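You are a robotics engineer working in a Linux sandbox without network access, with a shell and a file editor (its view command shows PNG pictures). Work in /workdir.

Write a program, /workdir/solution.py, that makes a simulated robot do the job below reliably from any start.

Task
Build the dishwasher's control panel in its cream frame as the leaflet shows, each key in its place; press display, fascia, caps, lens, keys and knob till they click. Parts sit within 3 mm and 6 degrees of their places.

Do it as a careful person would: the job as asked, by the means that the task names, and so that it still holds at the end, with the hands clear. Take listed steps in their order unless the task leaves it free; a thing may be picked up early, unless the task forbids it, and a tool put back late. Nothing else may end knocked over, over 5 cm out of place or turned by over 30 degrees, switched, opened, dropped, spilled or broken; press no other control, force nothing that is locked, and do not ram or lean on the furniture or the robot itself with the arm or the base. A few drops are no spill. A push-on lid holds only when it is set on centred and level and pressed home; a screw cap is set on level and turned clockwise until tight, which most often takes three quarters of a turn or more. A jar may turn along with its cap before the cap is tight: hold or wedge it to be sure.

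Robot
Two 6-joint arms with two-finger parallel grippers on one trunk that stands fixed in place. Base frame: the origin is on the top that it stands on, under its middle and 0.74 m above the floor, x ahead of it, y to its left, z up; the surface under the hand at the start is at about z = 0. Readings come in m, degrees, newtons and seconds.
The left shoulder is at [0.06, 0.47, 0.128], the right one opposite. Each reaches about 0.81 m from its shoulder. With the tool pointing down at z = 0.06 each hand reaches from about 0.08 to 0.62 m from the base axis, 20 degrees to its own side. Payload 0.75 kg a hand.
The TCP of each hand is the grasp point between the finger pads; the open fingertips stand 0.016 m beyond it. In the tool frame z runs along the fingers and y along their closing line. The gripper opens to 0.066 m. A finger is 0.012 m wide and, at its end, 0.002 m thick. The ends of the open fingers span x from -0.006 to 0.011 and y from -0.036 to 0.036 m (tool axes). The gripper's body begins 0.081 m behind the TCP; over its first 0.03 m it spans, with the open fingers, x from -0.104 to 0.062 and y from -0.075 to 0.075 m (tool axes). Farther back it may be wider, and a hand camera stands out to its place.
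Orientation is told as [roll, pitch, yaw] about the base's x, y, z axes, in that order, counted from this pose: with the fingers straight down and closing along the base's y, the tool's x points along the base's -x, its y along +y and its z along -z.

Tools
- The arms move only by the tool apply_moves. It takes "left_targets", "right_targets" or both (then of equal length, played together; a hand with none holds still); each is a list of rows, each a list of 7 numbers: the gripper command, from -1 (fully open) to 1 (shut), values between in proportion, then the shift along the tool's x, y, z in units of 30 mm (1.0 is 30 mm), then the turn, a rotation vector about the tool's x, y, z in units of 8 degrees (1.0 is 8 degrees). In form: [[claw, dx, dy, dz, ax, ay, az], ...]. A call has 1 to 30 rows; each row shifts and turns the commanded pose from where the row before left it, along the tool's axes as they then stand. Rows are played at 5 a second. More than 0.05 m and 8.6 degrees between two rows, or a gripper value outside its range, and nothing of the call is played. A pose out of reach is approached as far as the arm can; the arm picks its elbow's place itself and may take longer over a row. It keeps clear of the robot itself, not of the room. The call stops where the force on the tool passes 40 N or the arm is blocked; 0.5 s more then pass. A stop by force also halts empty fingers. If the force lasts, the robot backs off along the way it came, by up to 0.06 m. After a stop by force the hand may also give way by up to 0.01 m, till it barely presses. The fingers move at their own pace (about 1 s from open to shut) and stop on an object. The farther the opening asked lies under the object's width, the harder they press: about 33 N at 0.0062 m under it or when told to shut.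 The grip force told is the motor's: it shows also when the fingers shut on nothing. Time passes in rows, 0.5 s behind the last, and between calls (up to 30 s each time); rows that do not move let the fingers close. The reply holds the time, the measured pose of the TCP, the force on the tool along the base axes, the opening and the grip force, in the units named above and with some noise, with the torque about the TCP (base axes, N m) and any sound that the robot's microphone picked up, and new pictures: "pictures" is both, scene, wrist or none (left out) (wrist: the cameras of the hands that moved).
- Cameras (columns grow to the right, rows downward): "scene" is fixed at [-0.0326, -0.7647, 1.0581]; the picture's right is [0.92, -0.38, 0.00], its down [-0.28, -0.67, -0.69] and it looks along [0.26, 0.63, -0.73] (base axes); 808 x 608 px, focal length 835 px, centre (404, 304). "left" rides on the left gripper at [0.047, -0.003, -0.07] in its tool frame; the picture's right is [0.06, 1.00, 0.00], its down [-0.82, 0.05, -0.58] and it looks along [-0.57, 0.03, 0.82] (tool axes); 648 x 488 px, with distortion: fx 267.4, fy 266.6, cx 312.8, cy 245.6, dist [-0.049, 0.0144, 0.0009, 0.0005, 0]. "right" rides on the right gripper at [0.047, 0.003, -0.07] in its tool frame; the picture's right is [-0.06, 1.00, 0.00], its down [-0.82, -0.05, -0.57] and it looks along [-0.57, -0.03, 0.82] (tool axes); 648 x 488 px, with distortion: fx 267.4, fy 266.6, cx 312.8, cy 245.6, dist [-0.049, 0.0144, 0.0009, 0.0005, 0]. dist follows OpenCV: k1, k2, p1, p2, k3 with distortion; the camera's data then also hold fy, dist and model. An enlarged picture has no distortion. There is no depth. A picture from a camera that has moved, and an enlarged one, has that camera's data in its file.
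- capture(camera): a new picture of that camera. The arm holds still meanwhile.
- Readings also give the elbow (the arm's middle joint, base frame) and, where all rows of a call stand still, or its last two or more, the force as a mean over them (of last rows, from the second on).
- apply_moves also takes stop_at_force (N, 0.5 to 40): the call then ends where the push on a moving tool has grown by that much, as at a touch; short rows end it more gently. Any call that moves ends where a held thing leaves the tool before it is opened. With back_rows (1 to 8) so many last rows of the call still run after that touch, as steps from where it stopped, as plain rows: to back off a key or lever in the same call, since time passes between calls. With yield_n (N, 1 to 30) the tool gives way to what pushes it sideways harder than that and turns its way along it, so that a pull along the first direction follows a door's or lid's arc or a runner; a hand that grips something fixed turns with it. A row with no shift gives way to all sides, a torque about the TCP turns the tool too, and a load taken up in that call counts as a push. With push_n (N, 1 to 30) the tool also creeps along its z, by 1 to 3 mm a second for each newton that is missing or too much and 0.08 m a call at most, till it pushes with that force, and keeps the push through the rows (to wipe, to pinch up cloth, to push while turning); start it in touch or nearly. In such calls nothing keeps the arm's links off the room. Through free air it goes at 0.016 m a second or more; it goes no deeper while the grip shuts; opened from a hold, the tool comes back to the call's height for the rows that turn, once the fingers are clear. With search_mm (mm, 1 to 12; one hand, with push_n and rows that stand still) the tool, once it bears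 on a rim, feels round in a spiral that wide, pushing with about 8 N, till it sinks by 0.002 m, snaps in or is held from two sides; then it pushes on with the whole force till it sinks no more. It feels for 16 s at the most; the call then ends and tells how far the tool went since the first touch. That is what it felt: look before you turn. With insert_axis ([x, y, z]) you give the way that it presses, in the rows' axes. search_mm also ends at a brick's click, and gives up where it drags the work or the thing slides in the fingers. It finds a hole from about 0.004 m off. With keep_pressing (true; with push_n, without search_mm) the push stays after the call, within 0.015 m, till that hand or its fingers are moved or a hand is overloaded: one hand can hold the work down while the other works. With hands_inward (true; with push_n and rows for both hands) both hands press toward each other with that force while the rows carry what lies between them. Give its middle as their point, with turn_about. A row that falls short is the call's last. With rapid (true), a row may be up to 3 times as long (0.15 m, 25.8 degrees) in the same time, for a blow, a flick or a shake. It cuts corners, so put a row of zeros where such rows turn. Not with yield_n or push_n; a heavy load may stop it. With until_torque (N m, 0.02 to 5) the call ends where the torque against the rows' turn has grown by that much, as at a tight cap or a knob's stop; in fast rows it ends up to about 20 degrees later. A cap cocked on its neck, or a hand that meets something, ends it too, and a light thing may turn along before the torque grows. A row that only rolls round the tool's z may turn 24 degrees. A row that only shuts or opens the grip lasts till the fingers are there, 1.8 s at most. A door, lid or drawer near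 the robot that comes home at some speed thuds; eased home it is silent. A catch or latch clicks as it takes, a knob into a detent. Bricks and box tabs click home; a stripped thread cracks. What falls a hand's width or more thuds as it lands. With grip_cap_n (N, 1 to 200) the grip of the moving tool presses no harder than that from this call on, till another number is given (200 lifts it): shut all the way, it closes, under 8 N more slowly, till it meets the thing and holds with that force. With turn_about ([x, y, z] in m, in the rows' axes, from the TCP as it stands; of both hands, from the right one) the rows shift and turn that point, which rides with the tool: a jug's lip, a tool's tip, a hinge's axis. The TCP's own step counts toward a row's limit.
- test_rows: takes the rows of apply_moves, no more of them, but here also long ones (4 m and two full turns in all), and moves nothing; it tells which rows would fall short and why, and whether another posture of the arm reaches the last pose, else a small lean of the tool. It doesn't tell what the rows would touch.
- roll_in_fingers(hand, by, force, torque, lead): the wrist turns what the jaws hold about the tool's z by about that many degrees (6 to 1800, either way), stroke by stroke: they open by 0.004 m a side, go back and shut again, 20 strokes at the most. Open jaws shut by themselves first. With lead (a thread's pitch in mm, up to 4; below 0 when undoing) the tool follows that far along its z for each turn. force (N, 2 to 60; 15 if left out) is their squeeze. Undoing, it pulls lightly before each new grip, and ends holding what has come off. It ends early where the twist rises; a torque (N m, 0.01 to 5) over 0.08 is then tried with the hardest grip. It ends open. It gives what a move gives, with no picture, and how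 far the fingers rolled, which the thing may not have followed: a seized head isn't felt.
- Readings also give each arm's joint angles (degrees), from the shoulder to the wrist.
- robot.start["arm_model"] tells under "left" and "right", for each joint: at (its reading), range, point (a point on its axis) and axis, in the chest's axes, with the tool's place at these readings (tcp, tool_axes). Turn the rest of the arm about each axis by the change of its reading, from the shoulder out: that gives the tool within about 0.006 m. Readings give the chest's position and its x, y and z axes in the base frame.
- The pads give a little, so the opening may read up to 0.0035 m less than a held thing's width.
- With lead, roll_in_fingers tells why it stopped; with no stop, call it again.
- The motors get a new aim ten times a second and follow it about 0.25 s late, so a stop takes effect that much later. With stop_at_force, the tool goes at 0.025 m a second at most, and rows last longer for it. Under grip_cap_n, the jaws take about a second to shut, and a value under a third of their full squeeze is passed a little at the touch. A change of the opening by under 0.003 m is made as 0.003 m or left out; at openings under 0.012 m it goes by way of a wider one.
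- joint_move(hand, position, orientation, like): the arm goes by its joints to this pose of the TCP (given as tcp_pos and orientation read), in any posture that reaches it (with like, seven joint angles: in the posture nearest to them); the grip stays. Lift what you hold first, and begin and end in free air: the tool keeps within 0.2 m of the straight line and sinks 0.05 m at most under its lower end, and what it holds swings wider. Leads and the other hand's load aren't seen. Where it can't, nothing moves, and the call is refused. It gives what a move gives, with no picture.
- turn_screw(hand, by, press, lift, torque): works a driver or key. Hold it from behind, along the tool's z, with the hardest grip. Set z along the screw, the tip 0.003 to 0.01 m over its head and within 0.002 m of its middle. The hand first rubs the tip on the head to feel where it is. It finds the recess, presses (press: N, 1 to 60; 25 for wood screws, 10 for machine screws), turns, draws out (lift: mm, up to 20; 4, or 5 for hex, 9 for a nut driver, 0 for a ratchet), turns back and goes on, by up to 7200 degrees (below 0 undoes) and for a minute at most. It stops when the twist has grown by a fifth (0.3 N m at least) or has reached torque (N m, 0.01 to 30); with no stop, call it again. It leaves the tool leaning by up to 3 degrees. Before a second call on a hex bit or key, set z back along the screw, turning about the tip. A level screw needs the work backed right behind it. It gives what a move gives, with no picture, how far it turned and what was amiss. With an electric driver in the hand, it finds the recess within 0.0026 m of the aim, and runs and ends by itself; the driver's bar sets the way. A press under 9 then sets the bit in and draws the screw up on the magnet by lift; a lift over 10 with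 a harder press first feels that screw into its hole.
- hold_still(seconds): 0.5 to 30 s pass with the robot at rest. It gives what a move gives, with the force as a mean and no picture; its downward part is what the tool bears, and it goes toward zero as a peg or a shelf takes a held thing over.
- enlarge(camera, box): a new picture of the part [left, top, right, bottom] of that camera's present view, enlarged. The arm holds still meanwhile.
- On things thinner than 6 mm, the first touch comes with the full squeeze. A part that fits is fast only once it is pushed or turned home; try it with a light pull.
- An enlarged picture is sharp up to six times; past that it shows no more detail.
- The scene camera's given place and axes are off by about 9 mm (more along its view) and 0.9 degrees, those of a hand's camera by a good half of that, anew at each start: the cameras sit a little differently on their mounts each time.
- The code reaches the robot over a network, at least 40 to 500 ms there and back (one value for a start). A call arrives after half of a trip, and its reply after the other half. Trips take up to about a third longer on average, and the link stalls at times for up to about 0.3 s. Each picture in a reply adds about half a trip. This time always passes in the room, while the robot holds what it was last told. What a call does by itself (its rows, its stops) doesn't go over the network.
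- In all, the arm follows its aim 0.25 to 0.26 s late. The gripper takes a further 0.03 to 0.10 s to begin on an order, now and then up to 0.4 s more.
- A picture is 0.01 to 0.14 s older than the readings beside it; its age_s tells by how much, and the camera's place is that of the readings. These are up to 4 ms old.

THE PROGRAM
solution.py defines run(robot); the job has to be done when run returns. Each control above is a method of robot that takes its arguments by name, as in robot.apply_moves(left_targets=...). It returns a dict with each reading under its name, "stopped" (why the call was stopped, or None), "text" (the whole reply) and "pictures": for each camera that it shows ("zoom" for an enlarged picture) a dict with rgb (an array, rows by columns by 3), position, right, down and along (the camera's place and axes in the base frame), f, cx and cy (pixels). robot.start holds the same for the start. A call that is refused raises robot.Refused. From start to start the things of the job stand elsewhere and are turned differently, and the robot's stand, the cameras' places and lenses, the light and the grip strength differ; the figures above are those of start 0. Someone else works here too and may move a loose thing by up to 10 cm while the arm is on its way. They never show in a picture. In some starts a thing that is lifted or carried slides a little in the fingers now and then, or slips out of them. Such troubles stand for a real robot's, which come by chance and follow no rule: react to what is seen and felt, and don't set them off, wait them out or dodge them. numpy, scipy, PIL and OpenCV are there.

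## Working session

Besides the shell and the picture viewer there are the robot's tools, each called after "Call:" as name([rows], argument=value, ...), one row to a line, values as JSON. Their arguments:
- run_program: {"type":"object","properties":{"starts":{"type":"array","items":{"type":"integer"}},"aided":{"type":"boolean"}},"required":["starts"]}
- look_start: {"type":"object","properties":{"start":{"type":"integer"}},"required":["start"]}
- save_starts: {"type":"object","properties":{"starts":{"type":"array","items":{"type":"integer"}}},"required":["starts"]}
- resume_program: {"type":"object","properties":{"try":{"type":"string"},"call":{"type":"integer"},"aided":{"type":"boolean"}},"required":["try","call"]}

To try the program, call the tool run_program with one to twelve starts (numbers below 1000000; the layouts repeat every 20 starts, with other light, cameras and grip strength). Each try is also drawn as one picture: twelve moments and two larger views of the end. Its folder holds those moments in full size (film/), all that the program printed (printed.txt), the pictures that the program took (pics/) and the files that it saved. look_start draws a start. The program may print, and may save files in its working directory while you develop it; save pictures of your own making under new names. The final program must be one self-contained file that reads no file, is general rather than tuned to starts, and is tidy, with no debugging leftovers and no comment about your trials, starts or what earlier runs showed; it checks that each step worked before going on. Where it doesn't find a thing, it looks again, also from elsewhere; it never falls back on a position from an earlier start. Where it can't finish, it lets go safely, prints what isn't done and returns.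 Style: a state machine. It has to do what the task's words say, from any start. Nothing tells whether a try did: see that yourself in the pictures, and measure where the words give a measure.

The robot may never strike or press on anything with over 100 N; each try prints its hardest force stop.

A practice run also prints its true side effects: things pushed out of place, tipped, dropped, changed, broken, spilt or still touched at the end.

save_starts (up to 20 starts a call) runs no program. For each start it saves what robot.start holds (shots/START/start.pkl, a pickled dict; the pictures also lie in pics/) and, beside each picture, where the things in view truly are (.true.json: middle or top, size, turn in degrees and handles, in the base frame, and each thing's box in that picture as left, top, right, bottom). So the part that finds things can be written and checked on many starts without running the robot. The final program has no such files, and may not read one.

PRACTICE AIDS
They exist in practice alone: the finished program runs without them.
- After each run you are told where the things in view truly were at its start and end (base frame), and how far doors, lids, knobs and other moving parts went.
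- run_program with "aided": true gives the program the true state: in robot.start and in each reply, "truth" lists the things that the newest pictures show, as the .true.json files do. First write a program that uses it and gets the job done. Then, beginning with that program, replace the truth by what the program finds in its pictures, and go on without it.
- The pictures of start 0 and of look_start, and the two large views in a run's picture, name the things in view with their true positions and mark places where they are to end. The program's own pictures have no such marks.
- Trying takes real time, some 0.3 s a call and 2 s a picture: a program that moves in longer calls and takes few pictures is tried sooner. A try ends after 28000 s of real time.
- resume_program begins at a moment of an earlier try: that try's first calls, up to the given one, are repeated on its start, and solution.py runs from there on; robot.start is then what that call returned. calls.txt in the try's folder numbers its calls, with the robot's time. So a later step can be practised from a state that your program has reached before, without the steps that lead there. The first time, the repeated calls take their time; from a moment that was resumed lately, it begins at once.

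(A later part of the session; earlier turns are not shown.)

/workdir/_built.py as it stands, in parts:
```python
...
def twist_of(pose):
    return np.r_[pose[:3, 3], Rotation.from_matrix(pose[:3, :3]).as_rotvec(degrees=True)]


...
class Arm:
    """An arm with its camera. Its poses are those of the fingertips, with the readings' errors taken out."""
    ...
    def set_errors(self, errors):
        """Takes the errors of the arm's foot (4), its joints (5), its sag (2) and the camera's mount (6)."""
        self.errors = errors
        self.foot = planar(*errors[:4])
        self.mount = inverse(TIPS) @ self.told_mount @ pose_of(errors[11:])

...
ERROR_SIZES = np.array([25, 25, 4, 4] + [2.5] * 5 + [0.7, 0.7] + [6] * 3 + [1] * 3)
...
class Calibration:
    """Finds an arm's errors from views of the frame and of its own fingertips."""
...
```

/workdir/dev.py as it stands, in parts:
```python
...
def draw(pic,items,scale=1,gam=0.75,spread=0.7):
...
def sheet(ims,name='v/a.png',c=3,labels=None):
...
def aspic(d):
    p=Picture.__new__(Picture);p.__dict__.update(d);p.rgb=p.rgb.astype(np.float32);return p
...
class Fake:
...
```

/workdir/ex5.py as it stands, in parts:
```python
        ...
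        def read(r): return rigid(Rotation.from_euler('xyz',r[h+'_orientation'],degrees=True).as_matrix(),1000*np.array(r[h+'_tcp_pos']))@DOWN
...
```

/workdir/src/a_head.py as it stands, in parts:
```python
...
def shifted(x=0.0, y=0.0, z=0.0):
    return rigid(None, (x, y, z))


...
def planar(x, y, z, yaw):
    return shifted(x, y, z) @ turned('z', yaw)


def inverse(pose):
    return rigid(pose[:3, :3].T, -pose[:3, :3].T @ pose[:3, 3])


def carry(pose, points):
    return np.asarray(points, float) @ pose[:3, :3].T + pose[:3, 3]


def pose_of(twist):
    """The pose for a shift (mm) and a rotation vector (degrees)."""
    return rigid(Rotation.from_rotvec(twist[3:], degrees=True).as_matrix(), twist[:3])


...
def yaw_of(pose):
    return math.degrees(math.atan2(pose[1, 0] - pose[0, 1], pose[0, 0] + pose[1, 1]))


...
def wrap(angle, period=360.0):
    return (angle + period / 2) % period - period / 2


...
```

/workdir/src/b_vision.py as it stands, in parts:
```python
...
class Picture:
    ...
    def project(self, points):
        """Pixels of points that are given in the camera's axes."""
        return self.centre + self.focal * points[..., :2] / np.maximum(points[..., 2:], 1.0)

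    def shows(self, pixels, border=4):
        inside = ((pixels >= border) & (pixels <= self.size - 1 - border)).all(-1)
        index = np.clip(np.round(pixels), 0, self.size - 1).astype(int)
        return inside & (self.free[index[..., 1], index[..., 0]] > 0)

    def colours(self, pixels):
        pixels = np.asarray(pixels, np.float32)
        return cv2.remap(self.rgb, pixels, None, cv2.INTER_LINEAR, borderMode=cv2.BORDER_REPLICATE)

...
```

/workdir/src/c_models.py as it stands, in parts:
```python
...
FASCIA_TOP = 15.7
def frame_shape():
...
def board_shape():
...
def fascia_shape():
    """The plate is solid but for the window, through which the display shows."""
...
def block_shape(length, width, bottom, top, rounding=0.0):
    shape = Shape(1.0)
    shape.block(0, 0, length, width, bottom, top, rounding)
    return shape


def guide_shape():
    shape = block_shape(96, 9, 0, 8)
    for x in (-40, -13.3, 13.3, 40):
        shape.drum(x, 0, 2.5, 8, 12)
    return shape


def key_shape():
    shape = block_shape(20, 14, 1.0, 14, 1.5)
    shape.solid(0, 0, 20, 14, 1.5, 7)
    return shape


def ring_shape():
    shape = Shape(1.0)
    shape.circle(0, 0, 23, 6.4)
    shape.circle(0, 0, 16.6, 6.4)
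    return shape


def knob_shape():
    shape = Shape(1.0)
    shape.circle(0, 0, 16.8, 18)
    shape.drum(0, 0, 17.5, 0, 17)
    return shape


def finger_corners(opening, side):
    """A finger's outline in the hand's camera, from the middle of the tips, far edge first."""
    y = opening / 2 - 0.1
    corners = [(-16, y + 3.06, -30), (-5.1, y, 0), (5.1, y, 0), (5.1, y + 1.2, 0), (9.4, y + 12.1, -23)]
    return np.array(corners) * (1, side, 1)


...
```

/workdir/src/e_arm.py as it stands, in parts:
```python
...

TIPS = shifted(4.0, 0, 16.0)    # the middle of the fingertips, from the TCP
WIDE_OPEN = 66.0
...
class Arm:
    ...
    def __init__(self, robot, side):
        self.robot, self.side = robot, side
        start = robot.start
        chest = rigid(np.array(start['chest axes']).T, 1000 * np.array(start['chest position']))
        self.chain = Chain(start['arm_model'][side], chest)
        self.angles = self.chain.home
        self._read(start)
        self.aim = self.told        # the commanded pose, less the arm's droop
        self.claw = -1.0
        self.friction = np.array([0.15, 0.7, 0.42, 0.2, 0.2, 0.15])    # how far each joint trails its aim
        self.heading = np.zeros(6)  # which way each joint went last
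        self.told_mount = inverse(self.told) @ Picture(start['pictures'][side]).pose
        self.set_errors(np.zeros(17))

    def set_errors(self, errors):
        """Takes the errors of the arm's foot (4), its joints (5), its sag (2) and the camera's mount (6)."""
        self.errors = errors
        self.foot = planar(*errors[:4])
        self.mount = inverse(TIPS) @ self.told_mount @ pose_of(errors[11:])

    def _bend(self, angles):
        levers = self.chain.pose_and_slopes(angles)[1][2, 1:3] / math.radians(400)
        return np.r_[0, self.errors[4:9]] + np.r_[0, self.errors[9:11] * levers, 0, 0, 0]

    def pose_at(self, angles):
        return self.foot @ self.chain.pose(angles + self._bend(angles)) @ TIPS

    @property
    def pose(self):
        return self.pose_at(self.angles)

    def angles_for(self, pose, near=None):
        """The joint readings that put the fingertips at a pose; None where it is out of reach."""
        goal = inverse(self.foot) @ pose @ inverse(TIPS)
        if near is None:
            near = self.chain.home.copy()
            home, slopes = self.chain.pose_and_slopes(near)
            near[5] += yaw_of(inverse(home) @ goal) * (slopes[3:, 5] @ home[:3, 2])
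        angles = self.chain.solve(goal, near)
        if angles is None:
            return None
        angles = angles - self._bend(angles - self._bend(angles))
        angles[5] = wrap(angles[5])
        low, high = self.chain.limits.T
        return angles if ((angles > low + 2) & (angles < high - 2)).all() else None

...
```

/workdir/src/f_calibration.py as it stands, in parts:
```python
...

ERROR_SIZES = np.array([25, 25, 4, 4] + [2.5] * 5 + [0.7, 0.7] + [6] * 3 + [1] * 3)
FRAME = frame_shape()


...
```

Call:
run_program(starts=[0,1,2,23], aided=true)

```text
start 0: the program ran to its end; ended at 65 s after 35 calls; force stops 0; side effects: none; picture: runs/010_start0/film.png
truly, at the start (base frame, m): circuit board middle [0.408, 0.305, 0.05], turned -90.0 degrees; light guide middle [0.323, 0.43, 0.028], turned -90.0 degrees; dial ring middle [0.485, -0.115, 0.025], turned -90.0 degrees; display module middle [0.323, 0.32, 0.028], turned -90.0 degrees; panel fascia middle [0.408, -0.135, 0.032], turned -90.0 degrees; end cap middle [0.408, 0.48, 0.031], turned -90.0 degrees; end cap middle [0.408, -0.31, 0.031], turned -90.0 degrees; display lens middle [0.481, 0.385, 0.027], turned -90.0 degrees; power key middle [0.323, -0.27, 0.029], turned -90.0 degrees; option key middle [0.323, -0.12, 0.029], turned -90.0 degrees; option key middle [0.323, -0.22, 0.029], turned -90.0 degrees; option key middle [0.323, -0.32, 0.029], turned -90.0 degrees; start key middle [0.323, -0.17, 0.029], turned -90.0 degrees; programme knob middle [0.485, -0.205, 0.031], turned -90.0 degrees; panel frame middle [0.278, 0.085, 0.033], turned -90.0 degrees; panel kit board middle [0.363, 0.085, 0.016], turned -90.0 degrees
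truly, at the end (base frame, m): circuit board middle [0.408, 0.305, 0.05], turned -90.0 degrees; light guide middle [0.323, 0.43, 0.028], turned -90.0 degrees; display module middle [0.323, 0.32, 0.028], turned -90.0 degrees; panel fascia middle [0.408, -0.135, 0.032], turned -90.0 degrees; end cap middle [0.408, 0.48, 0.031], turned -90.0 degrees; end cap middle [0.408, -0.31, 0.031], turned -90.0 degrees; display lens middle [0.481, 0.385, 0.027], turned -90.0 degrees; power key middle [0.323, -0.27, 0.029], turned -90.0 degrees; option key middle [0.323, -0.12, 0.029], turned -90.0 degrees; option key middle [0.323, -0.22, 0.029], turned -90.0 degrees; option key middle [0.323, -0.32, 0.029], turned -90.0 degrees; start key middle [0.323, -0.17, 0.029], turned -90.0 degrees; programme knob middle [0.485, -0.205, 0.031], turned -90.0 degrees; panel frame middle [0.278, 0.085, 0.033], turned -90.0 degrees; panel kit board middle [0.363, 0.085, 0.016], turned -90.0 degrees
left True 995 0.99 [-7.44 -0.68 -5.11 -0.21  1.8  -2.37]
left True 394 0.97 [ 0.57 -1.33  0.61 -0.01 -0.03  0.23]
left True 843 0.97 [-0.01  1.06 -0.79  0.52  0.33 -0.02]
left True 469 1.0 [ 0.62  1.6  -0.25  0.49 -0.05 -0.03]
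left True 541 0.98 [ 1.06 -0.58 -0.43  0.27  0.36  0.  ]
left True 696 0.99 [-0.1  -0.14  0.1   0.24  0.11 -0.01]
[-4.24  0.19 -0.04  0.1   0.12  0.01  0.59 -1.24  1.78  0.19  0.57  3.4   1.56 -1.51  0.4  -0.13 -0.35]
res 0.45 [ 0.96 -0.04 -0.02 -0.25  0.06  0.02]
right True 638 0.98 [-11.82 -11.99  11.74  -1.13   1.81   2.44]
right True 384 0.98 [ 0.31 -0.5   0.5   0.07  0.05  0.04]
right True 843 0.99 [-0.68  3.64  0.84  0.88  0.27  0.16]
right True 688 0.98 [0.07 0.9  0.36 0.09 0.02 0.04]
right True 530 1.0 [-0.59  0.18 -0.18  0.25 -0.33  0.01]
right True 480 0.99 [ 0.66 -0.49  0.16  0.12 -0.13  0.1 ]
[-1.22  1.42 -0.8   0.57 -0.22  0.   -2.04  1.67  2.65 -0.2   0.3  -5.44 -2.28  5.9  -0.12  0.45  0.7 ]
res 0.55 [ 0.61  0.1  -0.08  0.24  0.04 -0.04]

start 1: the program ran to its end; ended at 61 s after 35 calls; force stops 0; side effects: none; picture: runs/010_start1/film.png
truly, at the start (base frame, m): circuit board middle [0.408, 0.255, 0.05], turned -90.0 degrees; light guide middle [0.323, 0.38, 0.028], turned -90.0 degrees; dial ring middle [0.485, -0.165, 0.025], turned -90.0 degrees; display module middle [0.323, 0.27, 0.028], turned -90.0 degrees; panel fascia middle [0.408, -0.185, 0.032], turned -90.0 degrees; end cap middle [0.408, 0.43, 0.031], turned -90.0 degrees; end cap middle [0.408, -0.36, 0.031], turned -90.0 degrees; display lens middle [0.481, 0.335, 0.027], turned -90.0 degrees; power key middle [0.323, -0.32, 0.029], turned -90.0 degrees; option key middle [0.323, -0.17, 0.029], turned -90.0 degrees; option key middle [0.323, -0.27, 0.029], turned -90.0 degrees; option key middle [0.323, -0.37, 0.029], turned -90.0 degrees; start key middle [0.323, -0.22, 0.029], turned -90.0 degrees; programme knob middle [0.485, -0.255, 0.031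], turned -90.0 degrees; panel frame middle [0.278, 0.035, 0.033], turned -90.0 degrees; panel kit board middle [0.363, 0.035, 0.016], turned -90.0 degrees
truly, at the end (base frame, m): circuit board middle [0.408, 0.255, 0.05], turned -90.0 degrees; light guide middle [0.323, 0.38, 0.028], turned -90.0 degrees; dial ring middle [0.485, -0.165, 0.025], turned -90.0 degrees; display module middle [0.323, 0.27, 0.028], turned -90.0 degrees; panel fascia middle [0.408, -0.185, 0.032], turned -90.0 degrees; end cap middle [0.408, 0.43, 0.031], turned -90.0 degrees; end cap middle [0.408, -0.36, 0.031], turned -90.0 degrees; display lens middle [0.481, 0.335, 0.027], turned -90.0 degrees; power key middle [0.323, -0.32, 0.029], turned -90.0 degrees; option key middle [0.323, -0.17, 0.029], turned -90.0 degrees; option key middle [0.323, -0.27, 0.029], turned -90.0 degrees; option key middle [0.323, -0.37, 0.029], turned -90.0 degrees; start key middle [0.323, -0.22, 0.029], turned -90.0 degrees; programme knob middle [0.485, -0.255, 0.031], turned -90.0 degrees; panel frame middle [0.278, 0.035, 0.033], turned -90.0 degrees; panel kit board middle [0.363, 0.035, 0.016], turned -90.0 degrees
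left True 895 0.95 [-6.97  2.96  0.8   0.52  1.53 -4.05]
left True 455 0.93 [ 0.48 -3.19 -0.33 -0.18  0.18 -0.12]
left True 874 0.99 [ 2.24 -0.72  0.66  0.34 -0.39  0.13]
left True 533 0.98 [ 1.46 -1.72 -0.04  0.06 -0.16  0.03]
left True 543 0.92 [-0.45 -0.98 -0.29 -0.08  0.31 -0.01]
left True 653 0.96 [ 0.11  0.02  0.03 -0.09 -0.03  0.08]
[ 2.04  0.14 -0.86  0.75 -0.25 -0.04  1.56 -0.9   2.82 -0.01 -0.12  0.76 -6.22  1.86 -0.01  0.04 -0.37]
res 0.35 [ 0.79  0.27  0.04 -0.25  0.04 -0.  ]
right True 890 0.96 [14.37 17.37 -8.16  3.1  -4.27 -0.83]
right True 404 0.99 [-0.01  1.82  0.87  0.03 -0.08  0.06]
right True 842 0.98 [ 1.55  1.02 -0.49 -0.25 -0.51  0.06]
right True 643 0.97 [ 0.78  0.26 -0.18 -0.25  0.04  0.11]
right True 524 1.0 [-0.96  1.5  -0.14  0.41 -0.38 -0.03]
right True 662 0.97 [0.04 0.06 0.09 0.2  0.07 0.05]
[ 7.71 -3.27 -0.19 -1.49 -0.51 -0.1   4.89 -1.28 -3.22 -0.07 -0.31  1.9  -4.01  3.26 -0.08 -0.6   0.39]
res 0.32 [ 0.89 -0.06  0.15  0.13 -0.    0.2 ]

start 2: the program ran to its end; ended at 66 s after 35 calls; force stops 0; side effects: none; picture: runs/010_start2/film.png
truly, at the start (base frame, m): circuit board middle [0.408, 0.205, 0.05], turned -90.0 degrees; light guide middle [0.323, 0.33, 0.028], turned -90.0 degrees; dial ring middle [0.485, -0.215, 0.025], turned -90.0 degrees; display module middle [0.323, 0.22, 0.028], turned -90.0 degrees; panel fascia middle [0.408, -0.235, 0.032], turned -90.0 degrees; end cap middle [0.408, 0.38, 0.031], turned -90.0 degrees; end cap middle [0.408, -0.41, 0.031], turned -90.0 degrees; display lens middle [0.481, 0.285, 0.027], turned -90.0 degrees; power key middle [0.323, -0.37, 0.029], turned -90.0 degrees; option key middle [0.323, -0.22, 0.029], turned -90.0 degrees; option key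 middle [0.323, -0.32, 0.029], turned -90.0 degrees; option key middle [0.323, -0.42, 0.029], turned -90.0 degrees; start key middle [0.323, -0.27, 0.029], turned -90.0 degrees; programme knob middle [0.485, -0.305, 0.031], turned -90.0 degrees; panel frame middle [0.278, -0.015, 0.033], turned -90.0 degrees; panel kit board middle [0.363, -0.015, 0.016], turned -90.0 degrees
truly, at the end (base frame, m): circuit board middle [0.408, 0.205, 0.05], turned -90.0 degrees; light guide middle [0.323, 0.33, 0.028], turned -90.0 degrees; dial ring middle [0.485, -0.215, 0.025], turned -90.0 degrees; display module middle [0.323, 0.22, 0.028], turned -90.0 degrees; panel fascia middle [0.408, -0.235, 0.032], turned -90.0 degrees; end cap middle [0.408, 0.38, 0.031], turned -90.0 degrees; end cap middle [0.408, -0.41, 0.031], turned -90.0 degrees; display lens middle [0.481, 0.285, 0.027], turned -90.0 degrees; power key middle [0.323, -0.37, 0.029], turned -90.0 degrees; option key middle [0.323, -0.22, 0.029], turned -90.0 degrees; option key middle [0.323, -0.32, 0.029], turned -90.0 degrees; option key middle [0.323, -0.42, 0.029], turned -90.0 degrees; start key middle [0.323, -0.27, 0.029], turned -90.0 degrees; programme knob middle [0.485, -0.305, 0.031], turned -90.0 degrees; panel frame middle [0.278, -0.015, 0.033], turned -90.0 degrees; panel kit board middle [0.363, -0.015, 0.016], turned -90.0 degrees
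left True 699 0.99 [15.79  5.09  5.79  0.97 -2.56  0.6 ]
left True 430 0.97 [-0.64  0.01  0.27 -0.14 -0.01  0.04]
left True 846 0.96 [-1.    1.21  0.44  0.05 -0.1  -0.05]
left True 630 0.99 [-0.72  0.89 -0.15  0.07 -0.18 -0.03]
left True 538 0.98 [ 1.57  0.74  0.33  0.17  0.23 -0.04]
left True 704 0.92 [ 0.33 -0.03  0.34 -0.09  0.02  0.01]
[ 3.54  0.28 -0.71 -0.42 -0.11 -0.18 -1.02  2.16 -0.64 -0.03 -0.22  1.76 -4.   -1.15  0.42  0.72 -0.43]
res 0.27 [ 0.82 -0.03  0.05 -0.2   0.05 -0.15]
right True 713 0.97 [-20.16  -7.21  20.49  -2.33   4.88  -4.13]
right True 427 1.0 [ 0.88  1.34 -0.54 -0.52 -0.16 -0.12]
right True 847 0.96 [-0.52 -0.5   0.29 -0.21  0.24 -0.05]
right True 590 0.96 [-0.88 -1.51 -0.06 -0.07  0.08 -0.01]
right True 522 1.0 [ 0.52 -0.65 -0.19  0.03  0.   -0.07]
right True 590 0.99 [ 0.12 -0.31 -0.21 -0.01  0.02  0.01]
[-4.82  2.75  0.56  1.45  0.16  0.1  -4.61  1.59 -2.6  -0.08 -0.19 -0.55 -2.51  8.    0.07 -0.91 -0.11]
res 0.28 [0.94 0.01 0.13 0.14 0.06 0.12]

start 23: the program ran to its end; ended at 76 s after 35 calls; force stops 0; side effects: none; picture: runs/010_start23/film.png
truly, at the start (base frame, m): circuit board middle [0.408, 0.255, 0.05], turned -90.0 degrees; light guide middle [0.323, 0.38, 0.028], turned -90.0 degrees; dial ring middle [0.485, -0.165, 0.025], turned -90.0 degrees; display module middle [0.323, 0.27, 0.028], turned -90.0 degrees; panel fascia middle [0.408, -0.185, 0.032], turned -90.0 degrees; end cap middle [0.408, 0.43, 0.031], turned -90.0 degrees; end cap middle [0.408, -0.36, 0.031], turned -90.0 degrees; display lens middle [0.481, 0.335, 0.027], turned -90.0 degrees; power key middle [0.323, -0.32, 0.029], turned -90.0 degrees; option key middle [0.323, -0.17, 0.029], turned -90.0 degrees; option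 key middle [0.323, -0.27, 0.029], turned -90.0 degrees; option key middle [0.323, -0.37, 0.029], turned -90.0 degrees; start key middle [0.323, -0.22, 0.029], turned -90.0 degrees; programme knob middle [0.485, -0.255, 0.031], turned -90.0 degrees; panel frame middle [0.278, 0.035, 0.033], turned -90.0 degrees; panel kit board middle [0.363, 0.035, 0.016], turned -90.0 degrees
truly, at the end (base frame, m): circuit board middle [0.408, 0.255, 0.05], turned -90.0 degrees; light guide middle [0.323, 0.38, 0.028], turned -90.0 degrees; dial ring middle [0.485, -0.165, 0.025], turned -90.0 degrees; display module middle [0.323, 0.27, 0.028], turned -90.0 degrees; panel fascia middle [0.408, -0.185, 0.032], turned -90.0 degrees; end cap middle [0.408, 0.43, 0.031], turned -90.0 degrees; end cap middle [0.408, -0.36, 0.031], turned -90.0 degrees; display lens middle [0.481, 0.335, 0.027], turned -90.0 degrees; power key middle [0.323, -0.32, 0.029], turned -90.0 degrees; option key middle [0.323, -0.17, 0.029], turned -90.0 degrees; option key middle [0.323, -0.27, 0.029], turned -90.0 degrees; option key middle [0.323, -0.37, 0.029], turned -90.0 degrees; start key middle [0.323, -0.22, 0.029], turned -90.0 degrees; programme knob middle [0.485, -0.255, 0.031], turned -90.0 degrees; panel frame middle [0.278, 0.035, 0.033], turned -90.0 degrees; panel kit board middle [0.363, 0.035, 0.016], turned -90.0 degrees
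left True 843 0.96 [ 1.85 -6.88  1.84 -1.21 -1.04 -4.71]
left True 443 1.0 [ 0.93 -3.9   0.63  0.12 -0.15  0.02]
left True 866 0.99 [-0.55  0.42  0.76  0.42 -0.41  0.08]
left True 502 0.99 [-0.63 -0.52 -0.38  0.09 -0.15  0.05]
left True 526 0.98 [-0.25  1.2  -0.86  0.15  0.39  0.01]
left True 695 0.87 [-0.44 -0.05 -0.49 -0.29  0.06  0.03]
[-5.94 -0.71  0.35 -0.41 -0.01 -0.14 -1.47 -0.77  4.88 -0.01 -0.24  3.8  -1.01 -1.56  0.39  0.29 -0.25]
res 0.42 [ 0.47  0.18  0.1  -0.3   0.13  0.04]
right True 728 0.98 [-4.86 -2.22  3.05 -1.38  1.56 -0.75]
right True 428 0.91 [-0.13  1.19  0.07 -0.32 -0.09 -0.12]
right True 857 0.97 [ 2.14  0.8  -0.84  0.72 -0.67  0.02]
right True 650 0.98 [ 1.37 -0.93 -0.44  0.23 -0.08  0.07]
right True 529 1.0 [ 0.59  2.56 -0.51  0.8  -0.35 -0.04]
right True 662 0.98 [-0.18  0.32  0.03  0.25  0.09  0.04]
[-0.34  1.48  0.93  0.66 -0.5   0.72 -1.74  0.31 -0.58 -0.04 -0.01  2.31 -3.87 -2.17 -0.6  -0.44  0.41]
res 0.46 [ 0.88 -0.12  0.08  0.27  0.08  0.14]
```

```bash
cd /workdir && cat > t2.py <<'E'
from dev import *
import _built as B
ims=[]
for n in (0,1,2,23):
    C=pickle.load(open(f'runs/010_start{n}/cal.pkl','rb'))
    for side in ('left','right'):
        c=C[side]; a=Arm(Fake(0),side); a.chain.__dict__.update(c['chain']); a.told_mount=c['told_mount']
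        cal=Calibration(a,c['frame']); cal.views=c['views']
        r=least_squares(cal._misses,c['errors'],x_scale=ERROR_SIZES); cov=np.linalg.inv(r.jac.T@r.jac); a.set_errors(r.x)
        print(n,side,twist_of(a.mount@c['tips'][0]),np.sqrt(np.diag(cov))[11:14],r.x[9:11])
        if n in (1,23): ims+=[draw(aspic(p),[],gam=0.8) for p in c['look']]
sheet([i[:330] for i in ims],c=2)
E
python3 t2.py
```

```text
0 left [-0.5  -0.03  0.59  0.24 -0.07 -0.13] [0.86 1.2  1.68] [0.13 0.57]
0 right [-0.39  0.06  1.66 -0.24 -0.04  0.21] [0.85 1.21 1.77] [-0.22  0.29]
1 left [-0.41 -0.18 -0.05  0.21 -0.03 -0.11] [0.93 1.16 1.66] [-0.05 -0.09]
1 right [-0.42 -0.02 -1.3  -0.09  0.01 -1.09] [0.86 1.1  1.59] [-0.12 -0.17]
2 left [-0.41  0.03 -0.45  0.18 -0.06  0.74] [0.9  1.18 1.67] [-0.08 -0.16]
2 right [-0.44 -0.06 -1.35 -0.12 -0.06 -0.74] [0.83 1.11 1.56] [-0.14 -0.03]
23 left [-0.23 -0.11 -1.13  0.27 -0.11 -0.41] [0.89 1.17 1.66] [-0.04 -0.12]
23 right [-0.45  0.05 -0.65 -0.23 -0.08 -0.67] [0.92 1.2  1.7 ] [-0.1   0.07]
```

View /workdir/v/a.png

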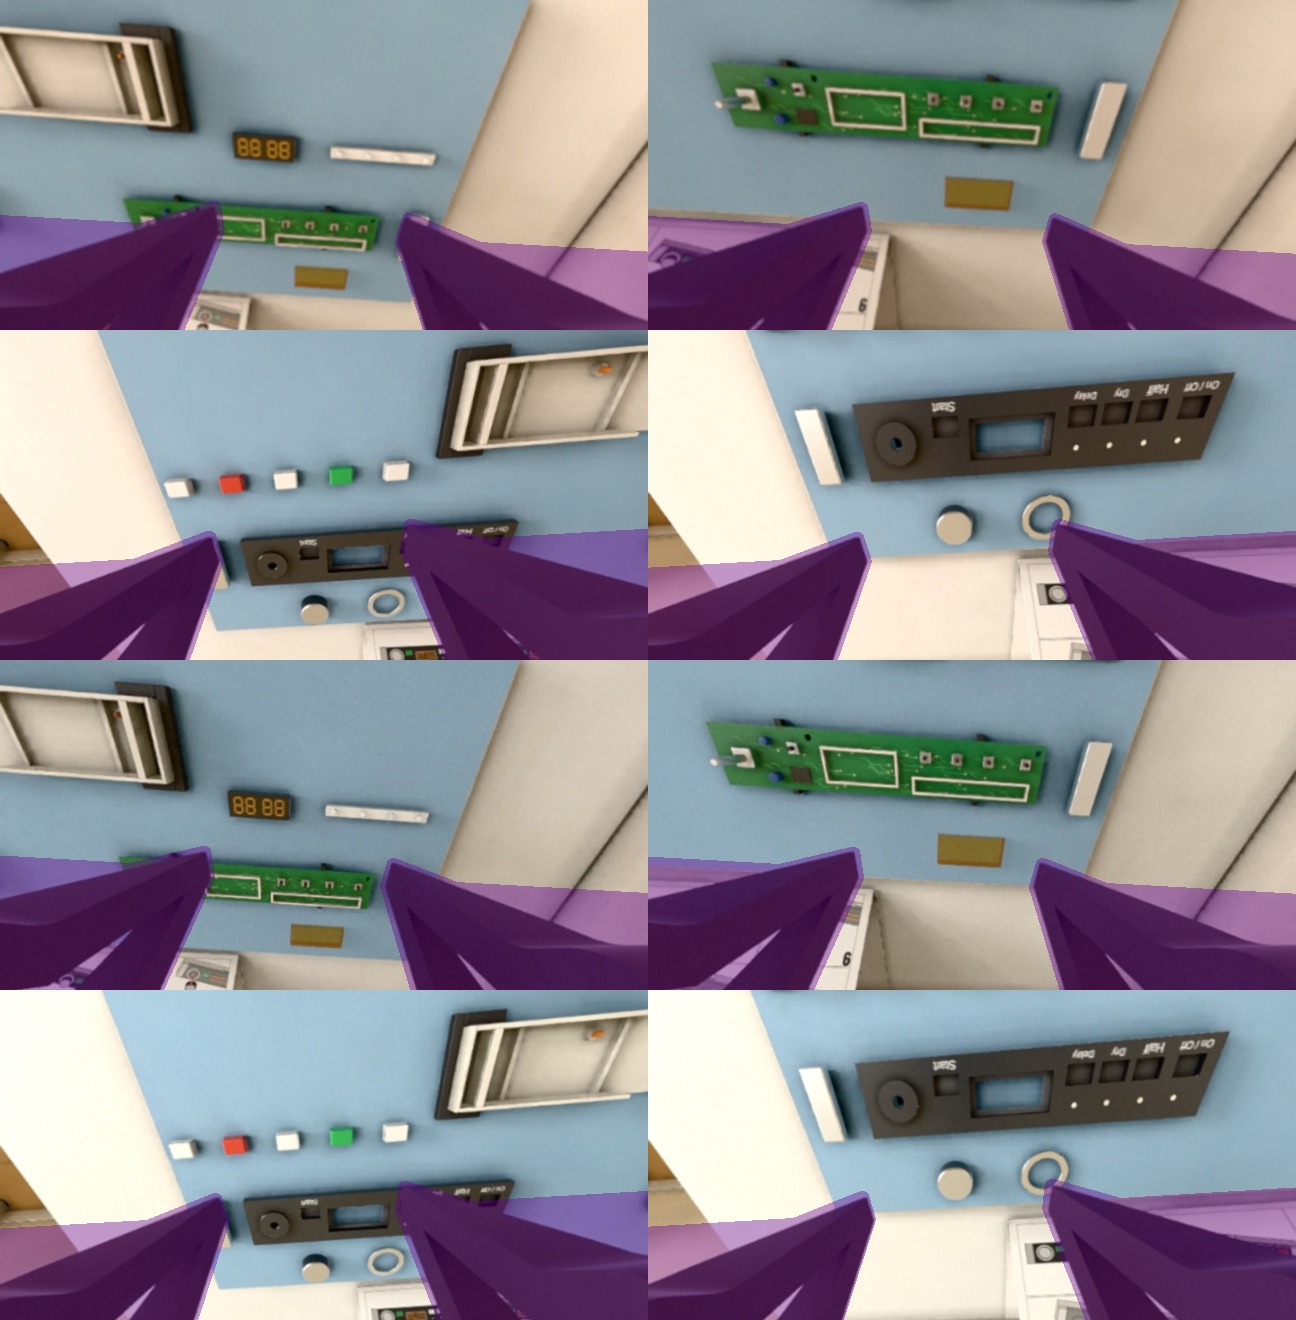

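```bash
cd /workdir && python3 - <<'E'
s=open('src/e_arm.py').read()
s=s.replace("TIPS = shifted(4.0, 0, 16.0) ","TIPS = shifted(3.6, 0, 16.0) ")
s=s.replace("self.set_errors(np.zeros(17))","self.set_errors(np.zeros(15))")
a=s.index("    def set_errors"); b=s.index("    @property\n    def pose")
s=s[:a]+'''    def set_errors(self, errors):
        """Takes the errors of the arm's foot (4 values), its joints (5) and the camera's mount (6)."""
        self.errors = errors
        self.foot = planar(*errors[:4])
        self.offsets = np.r_[0, errors[4:9]]
        self.mount = inverse(TIPS) @ self.told_mount @ pose_of(errors[9:])

    def pose_at(self, angles):
        return self.foot @ self.chain.pose(angles + self.offsets) @ TIPS

'''+s[b:]
s=s.replace("angles = angles - self._bend(angles - self._bend(angles))","angles = angles - self.offsets")
open('src/e_arm.py','w').write(s)
s=open('src/f_calibration.py').read()
s=s.replace("[2.5] * 5 + [0.7, 0.7] + [6] * 3","[2.5] * 5 + [6] * 3").replace("FRAME = frame_shape()\n","").replace("FRAME,","FRAME.shape,")
open('src/f_calibration.py','w').write(s)
s=open('src/c_models.py').read()
s=s.replace('''def finger_corners(''','''@dataclass(frozen=True, eq=False)
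class Kind:
    name: str
    shape: Shape
    face: tuple             # length, width and height of what shows from above
    colour: str
    tips: float = 0.0       # the fingertips' height over its foot when it is held
    entry: float = 0.0      # how far over its seat it first meets something
    period: float = 180.0   # the turn after which it is the same again; 0 if it is round
    rest: float = 0.0       # its foot's height over the mat where it is laid out
    bore: float = 0.0       # the width of the hole in its face
    presses: tuple = ()     # where along it to press till it clicks


FRAME = Kind('frame', frame_shape(), (320, 58, 22), 'light')
BOARD = Kind('circuit board', board_shape(), (270, 46, 1.5), 'green', -3.0, 6.0, period=360, rest=8)
GUIDE = Kind('light guide', guide_shape(), (96, 9, 8), 'light', 3.5, 4.0)
DISPLAY = Kind('display', block_shape(56, 22, 1.0, 11.2), (56, 22, 11.2), 'dim', 5.0, 4.0, presses=(0,))
FASCIA = Kind('fascia', fascia_shape(), (279, 58, FASCIA_TOP), 'grey', 8.0, 7.0, period=360, presses=(-23,))
CAP = Kind('end cap', block_shape(20, 58, 8, 17, 1.2), (20, 58, 17), 'grey', 9.0, 8.0, presses=(0,))
LENS = Kind('lens', block_shape(66, 30, 0, 9), (66, 30, 9), 'amber', 4.5, 7.0, presses=(0,))
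POWER_KEY, OPTION_KEY, START_KEY = (
    Kind(name, key_shape(), (20, 14, 14), colour, 7.0, 7.0, presses=(0,))
    for name, colour in (('power key', 'red'), ('option key', 'light'), ('start key', 'green')))
RING = Kind('dial ring', ring_shape(), (46, 46, 6.4), 'grey', 1.5, 4.5, period=0, bore=33)
KNOB = Kind('knob', knob_shape(), (36, 36, 18), 'grey', 8.0, 13.0, period=0, presses=(0,))


def finger_corners(''')
open('src/c_models.py','w').write(s)
E
cat > src/g_finding.py <<'E'


# ---------------------------------------------------------------- finding things on the blue mat

MAT_HEIGHT = 22.0
CELL = 2.0      # of the view from above


def mat_colour(picture):
    rgb = picture.rgb[picture.free > 0][::7] + 1
    blue = (rgb[:, 2] > 1.15 * rgb[:, 0]) & (rgb[:, 2] > rgb[:, 1]) & (rgb[:, 2] > 60)
    return np.median(rgb[blue], axis=0) if blue.sum() > 100 else np.array([110.0, 140.0, 165.0])


def colour_classes(rgb, mat):
    """Sorts colours by how they differ from the mat's, which takes out the light and the camera's cast."""
    ratio = np.log((rgb + 8) / (mat + 8))
    red, green, light = ratio[..., 0] - ratio[..., 2], ratio[..., 1] - ratio[..., 2], ratio.mean(-1)
    classes = {'blue': (red < 0.22) & (green < 0.22),
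               'green': (green > red + 0.1) & (green > 0.3),
               'red': red > green + 0.75,
               'amber': (green > 0.55) & (red > green - 0.1) & (red < green + 0.75)}
    classes['grey'] = ~np.any(list(classes.values()), axis=0)
    classes['light'] = classes['grey'] & (light > -0.25)
    classes['dim'] = (classes['grey'] & ~classes['light']) | classes['amber']
    return classes


class TopView:
    """A picture as seen from straight above, for things at one height."""

    def __init__(self, picture, height):
        self.corner = picture.pose[:2, 3] - 420
        ticks = np.arange(0, 840, CELL)
        self.points = np.dstack(np.meshgrid(self.corner[0] + ticks, self.corner[1] + ticks) + (np.full((len(ticks),) * 2, height),))
        ahead = carry(inverse(picture.pose), self.points)
        pixels = picture.project(ahead)
        self.known = picture.shows(pixels, 8) & (ahead[..., 2] > 20)
        self.classes = colour_classes(picture.colours(pixels), mat_colour(picture))
        blue = cv2.erode((self.classes['blue'] & self.known).astype(np.uint8), np.ones((3, 3)))
        self.on_mat = np.zeros_like(blue)
        if blue.any():
            cv2.fillConvexPoly(self.on_mat, cv2.convexHull(cv2.findNonZero(blue)), 1)

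    def share(self, cells, stencil):
        """For each place, the share of the stencil's known cells that are among the given ones."""
        known = cv2.filter2D(self.known.astype(np.float32), -1, stencil, borderType=cv2.BORDER_CONSTANT)
        found = cv2.filter2D((cells & self.known).astype(np.float32), -1, stencil, borderType=cv2.BORDER_CONSTANT)
        return found / np.maximum(known, 1), known / stencil.sum()


def stencil(kind, yaw, margin):
    """The cells of a kind's face, grown by a margin."""
    length, width, _ = kind.face
    half = int((math.hypot(length, width) / 2 + 16) / CELL)
    x, y = np.meshgrid(*[np.arange(-half, half + 1) * CELL] * 2)
    if kind.period == 0:
        radius = np.hypot(x, y)
        depth = np.minimum(width / 2 - radius, radius - kind.bore / 2 if kind.bore else np.inf)
    else:
        cos, sin = math.cos(math.radians(yaw)), math.sin(math.radians(yaw))
        depth = np.minimum(length / 2 - np.abs(x * cos + y * sin), width / 2 - np.abs(y * cos - x * sin))
    return np.clip((depth + margin) / CELL + 0.5, 0, 1).astype(np.float32)


def sightings(picture, kind, barred=None):
    """Places where a patch of the kind's colour and size lies, the likeliest first, with their merits."""
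    view = TopView(picture, MAT_HEIGHT + kind.rest + kind.face[2])
    coloured = view.classes[kind.colour]
    if barred is not None:
        view.known &= ~barred(view.points)
    yaws = np.arange(0, 180, 5 if kind.face[0] > 90 else 10) if kind.period else [0]
    merits = []
    for yaw in yaws:
        inside, seen = view.share(coloured, stencil(kind, yaw, -0.5))
        around, _ = view.share(coloured, stencil(kind, yaw, 8) - stencil(kind, yaw, 2))
        merits.append((inside - around) * np.clip(seen / 0.85, 0, 1) * view.on_mat)
    merit, turn = np.max(merits, axis=0), np.argmax(merits, axis=0)
    found = []
    while merit.max() > 0.35 and len(found) < 4:
        cell = np.unravel_index(merit.argmax(), merit.shape)
        x, y, _ = view.points[cell]
        found.append((float(merit[cell]), planar(x, y, MAT_HEIGHT + kind.rest, yaws[turn[cell]])))
        merit[np.linalg.norm(view.points[..., :2] - (x, y), axis=2) < 0.4 * max(kind.face[:2]) + 8] = 0
    return found
E
cat > t3.py <<'E'
from dev import *
import time
NOM={BOARD:[(-220,130)],GUIDE:[(-345,45)],DISPLAY:[(-235,45)],FASCIA:[(220,130)],CAP:[(-395,130),(395,130)],LENS:[(-300,203)],POWER_KEY:[(355,45)],OPTION_KEY:[(205,45),(305,45),(405,45)],START_KEY:[(255,45)],RING:[(200,207)],KNOB:[(290,207)]}
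R={k:([],[]) for k in NOM}
for n in (0,1,2,23):
    C=pickle.load(open(f'runs/010_start{n}/cal.pkl','rb')); F=C['left']['frame']
    pics=[aspic(p) for s in C for p in C[s]['look']]
    def barred(P):
        q=carry(inverse(F),P); return (np.abs(q[...,0])<178)&(np.abs(q[...,1])<36)
    for k in NOM:
        t=time.time(); S=[(m,inverse(F)@p) for pic in pics for m,p in sightings(pic,k,barred)]; t=time.time()-t
        for u in NOM[k]:
            g=[(m,p) for m,p in S if np.linalg.norm(p[:2,3]-u)<15]
            m,p=max(g,key=lambda a:a[0]) if g else (0,np.eye(4)); R[k][0].append('%.2f(%d,%d,%d)'%(m,*(p[:2,3]-u),wrap(yaw_of(p),180)))
        b=[(m,p) for m,p in S if min(np.linalg.norm(p[:2,3]-u) for u in NOM[k])>=15]
        if b: m,p=max(b,key=lambda a:a[0]); R[k][1].append('%.2f@%d,%d'%(m,*p[:2,3]))
for k in R: print(k.name,' '.join(R[k][0]),'| false',' '.join(R[k][1]))
print(t)
E
time python3 t3.py
```

```text
circuit board 0.78(1,1,0) 0.73(-2,-1,0) 0.77(-1,0,0) 0.78(0,0,0) | false 0.46@-102,131 0.45@-106,128 0.48@-105,130 0.46@-104,130
light guide 1.00(1,0,0) 0.97(-1,0,0) 1.00(0,0,0) 0.96(0,0,0) | false 0.47@-295,45 0.46@-298,45 0.47@-297,45 0.44@-296,43
display 0.97(1,0,0) 1.00(-1,0,0) 0.99(0,0,0) 0.99(-1,0,0) | false 0.74@350,131 0.72@350,129 0.75@348,129 0.85@105,114
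fascia 0.88(0,0,0) 0.90(0,0,0) 0.87(0,0,0) 0.89(0,0,0) | false 0.53@100,129 0.56@100,129 0.54@100,129 0.54@99,129
end cap 0.97(2,0,0) 0.96(1,0,0) 0.99(-1,-1,0) 0.97(1,0,0) 0.97(0,0,0) 0.97(0,0,0) 0.97(-1,0,0) 0.96(-1,1,0) | false 0.72@348,129 0.80@109,108 0.73@346,127 0.91@113,110
lens 0.99(1,0,0) 0.97(0,-2,0) 0.97(0,0,0) 0.97(0,0,0) | false 0.53@-229,45 0.53@-232,45 0.54@-231,45 0.51@-230,43
power key 0.99(-1,-1,0) 1.00(-1,-2,0) 0.98(0,-2,0) 0.99(-1,0,0) | false 
option key 0.98(2,-1,0) 0.99(0,-1,0) 0.89(-1,-1,0) 0.98(2,-2,0) 0.98(0,-2,0) 0.91(-1,0,0) 0.98(1,-2,0) 0.97(1,0,0) 0.91(-2,-2,0) 0.98(0,0,0) 0.97(0,0,0) 0.88(-1,0,-90) | false 0.79@-394,151 0.90@393,150 0.80@-395,150 0.79@395,109
start key 1.00(0,-1,0) 1.00(0,0,0) 0.98(0,-2,0) 0.99(0,0,0) | false 0.83@-96,145 0.81@-102,144 0.83@-99,111 0.79@-96,118
dial ring 1.00(0,0,-90) 0.99(0,1,-90) 0.99(0,-1,-90) 0.99(0,1,-90) | false 0.40@341,142
knob 0.97(0,0,-90) 0.99(0,-1,-90) 0.96(0,-1,-90) 0.97(0,0,-90) | false 0.51@-390,141 0.53@-392,116 0.51@-391,118 0.55@101,110
0.2768259048461914
real	2m5.694s
user	1m53.567s
sys	0m1.704s
```

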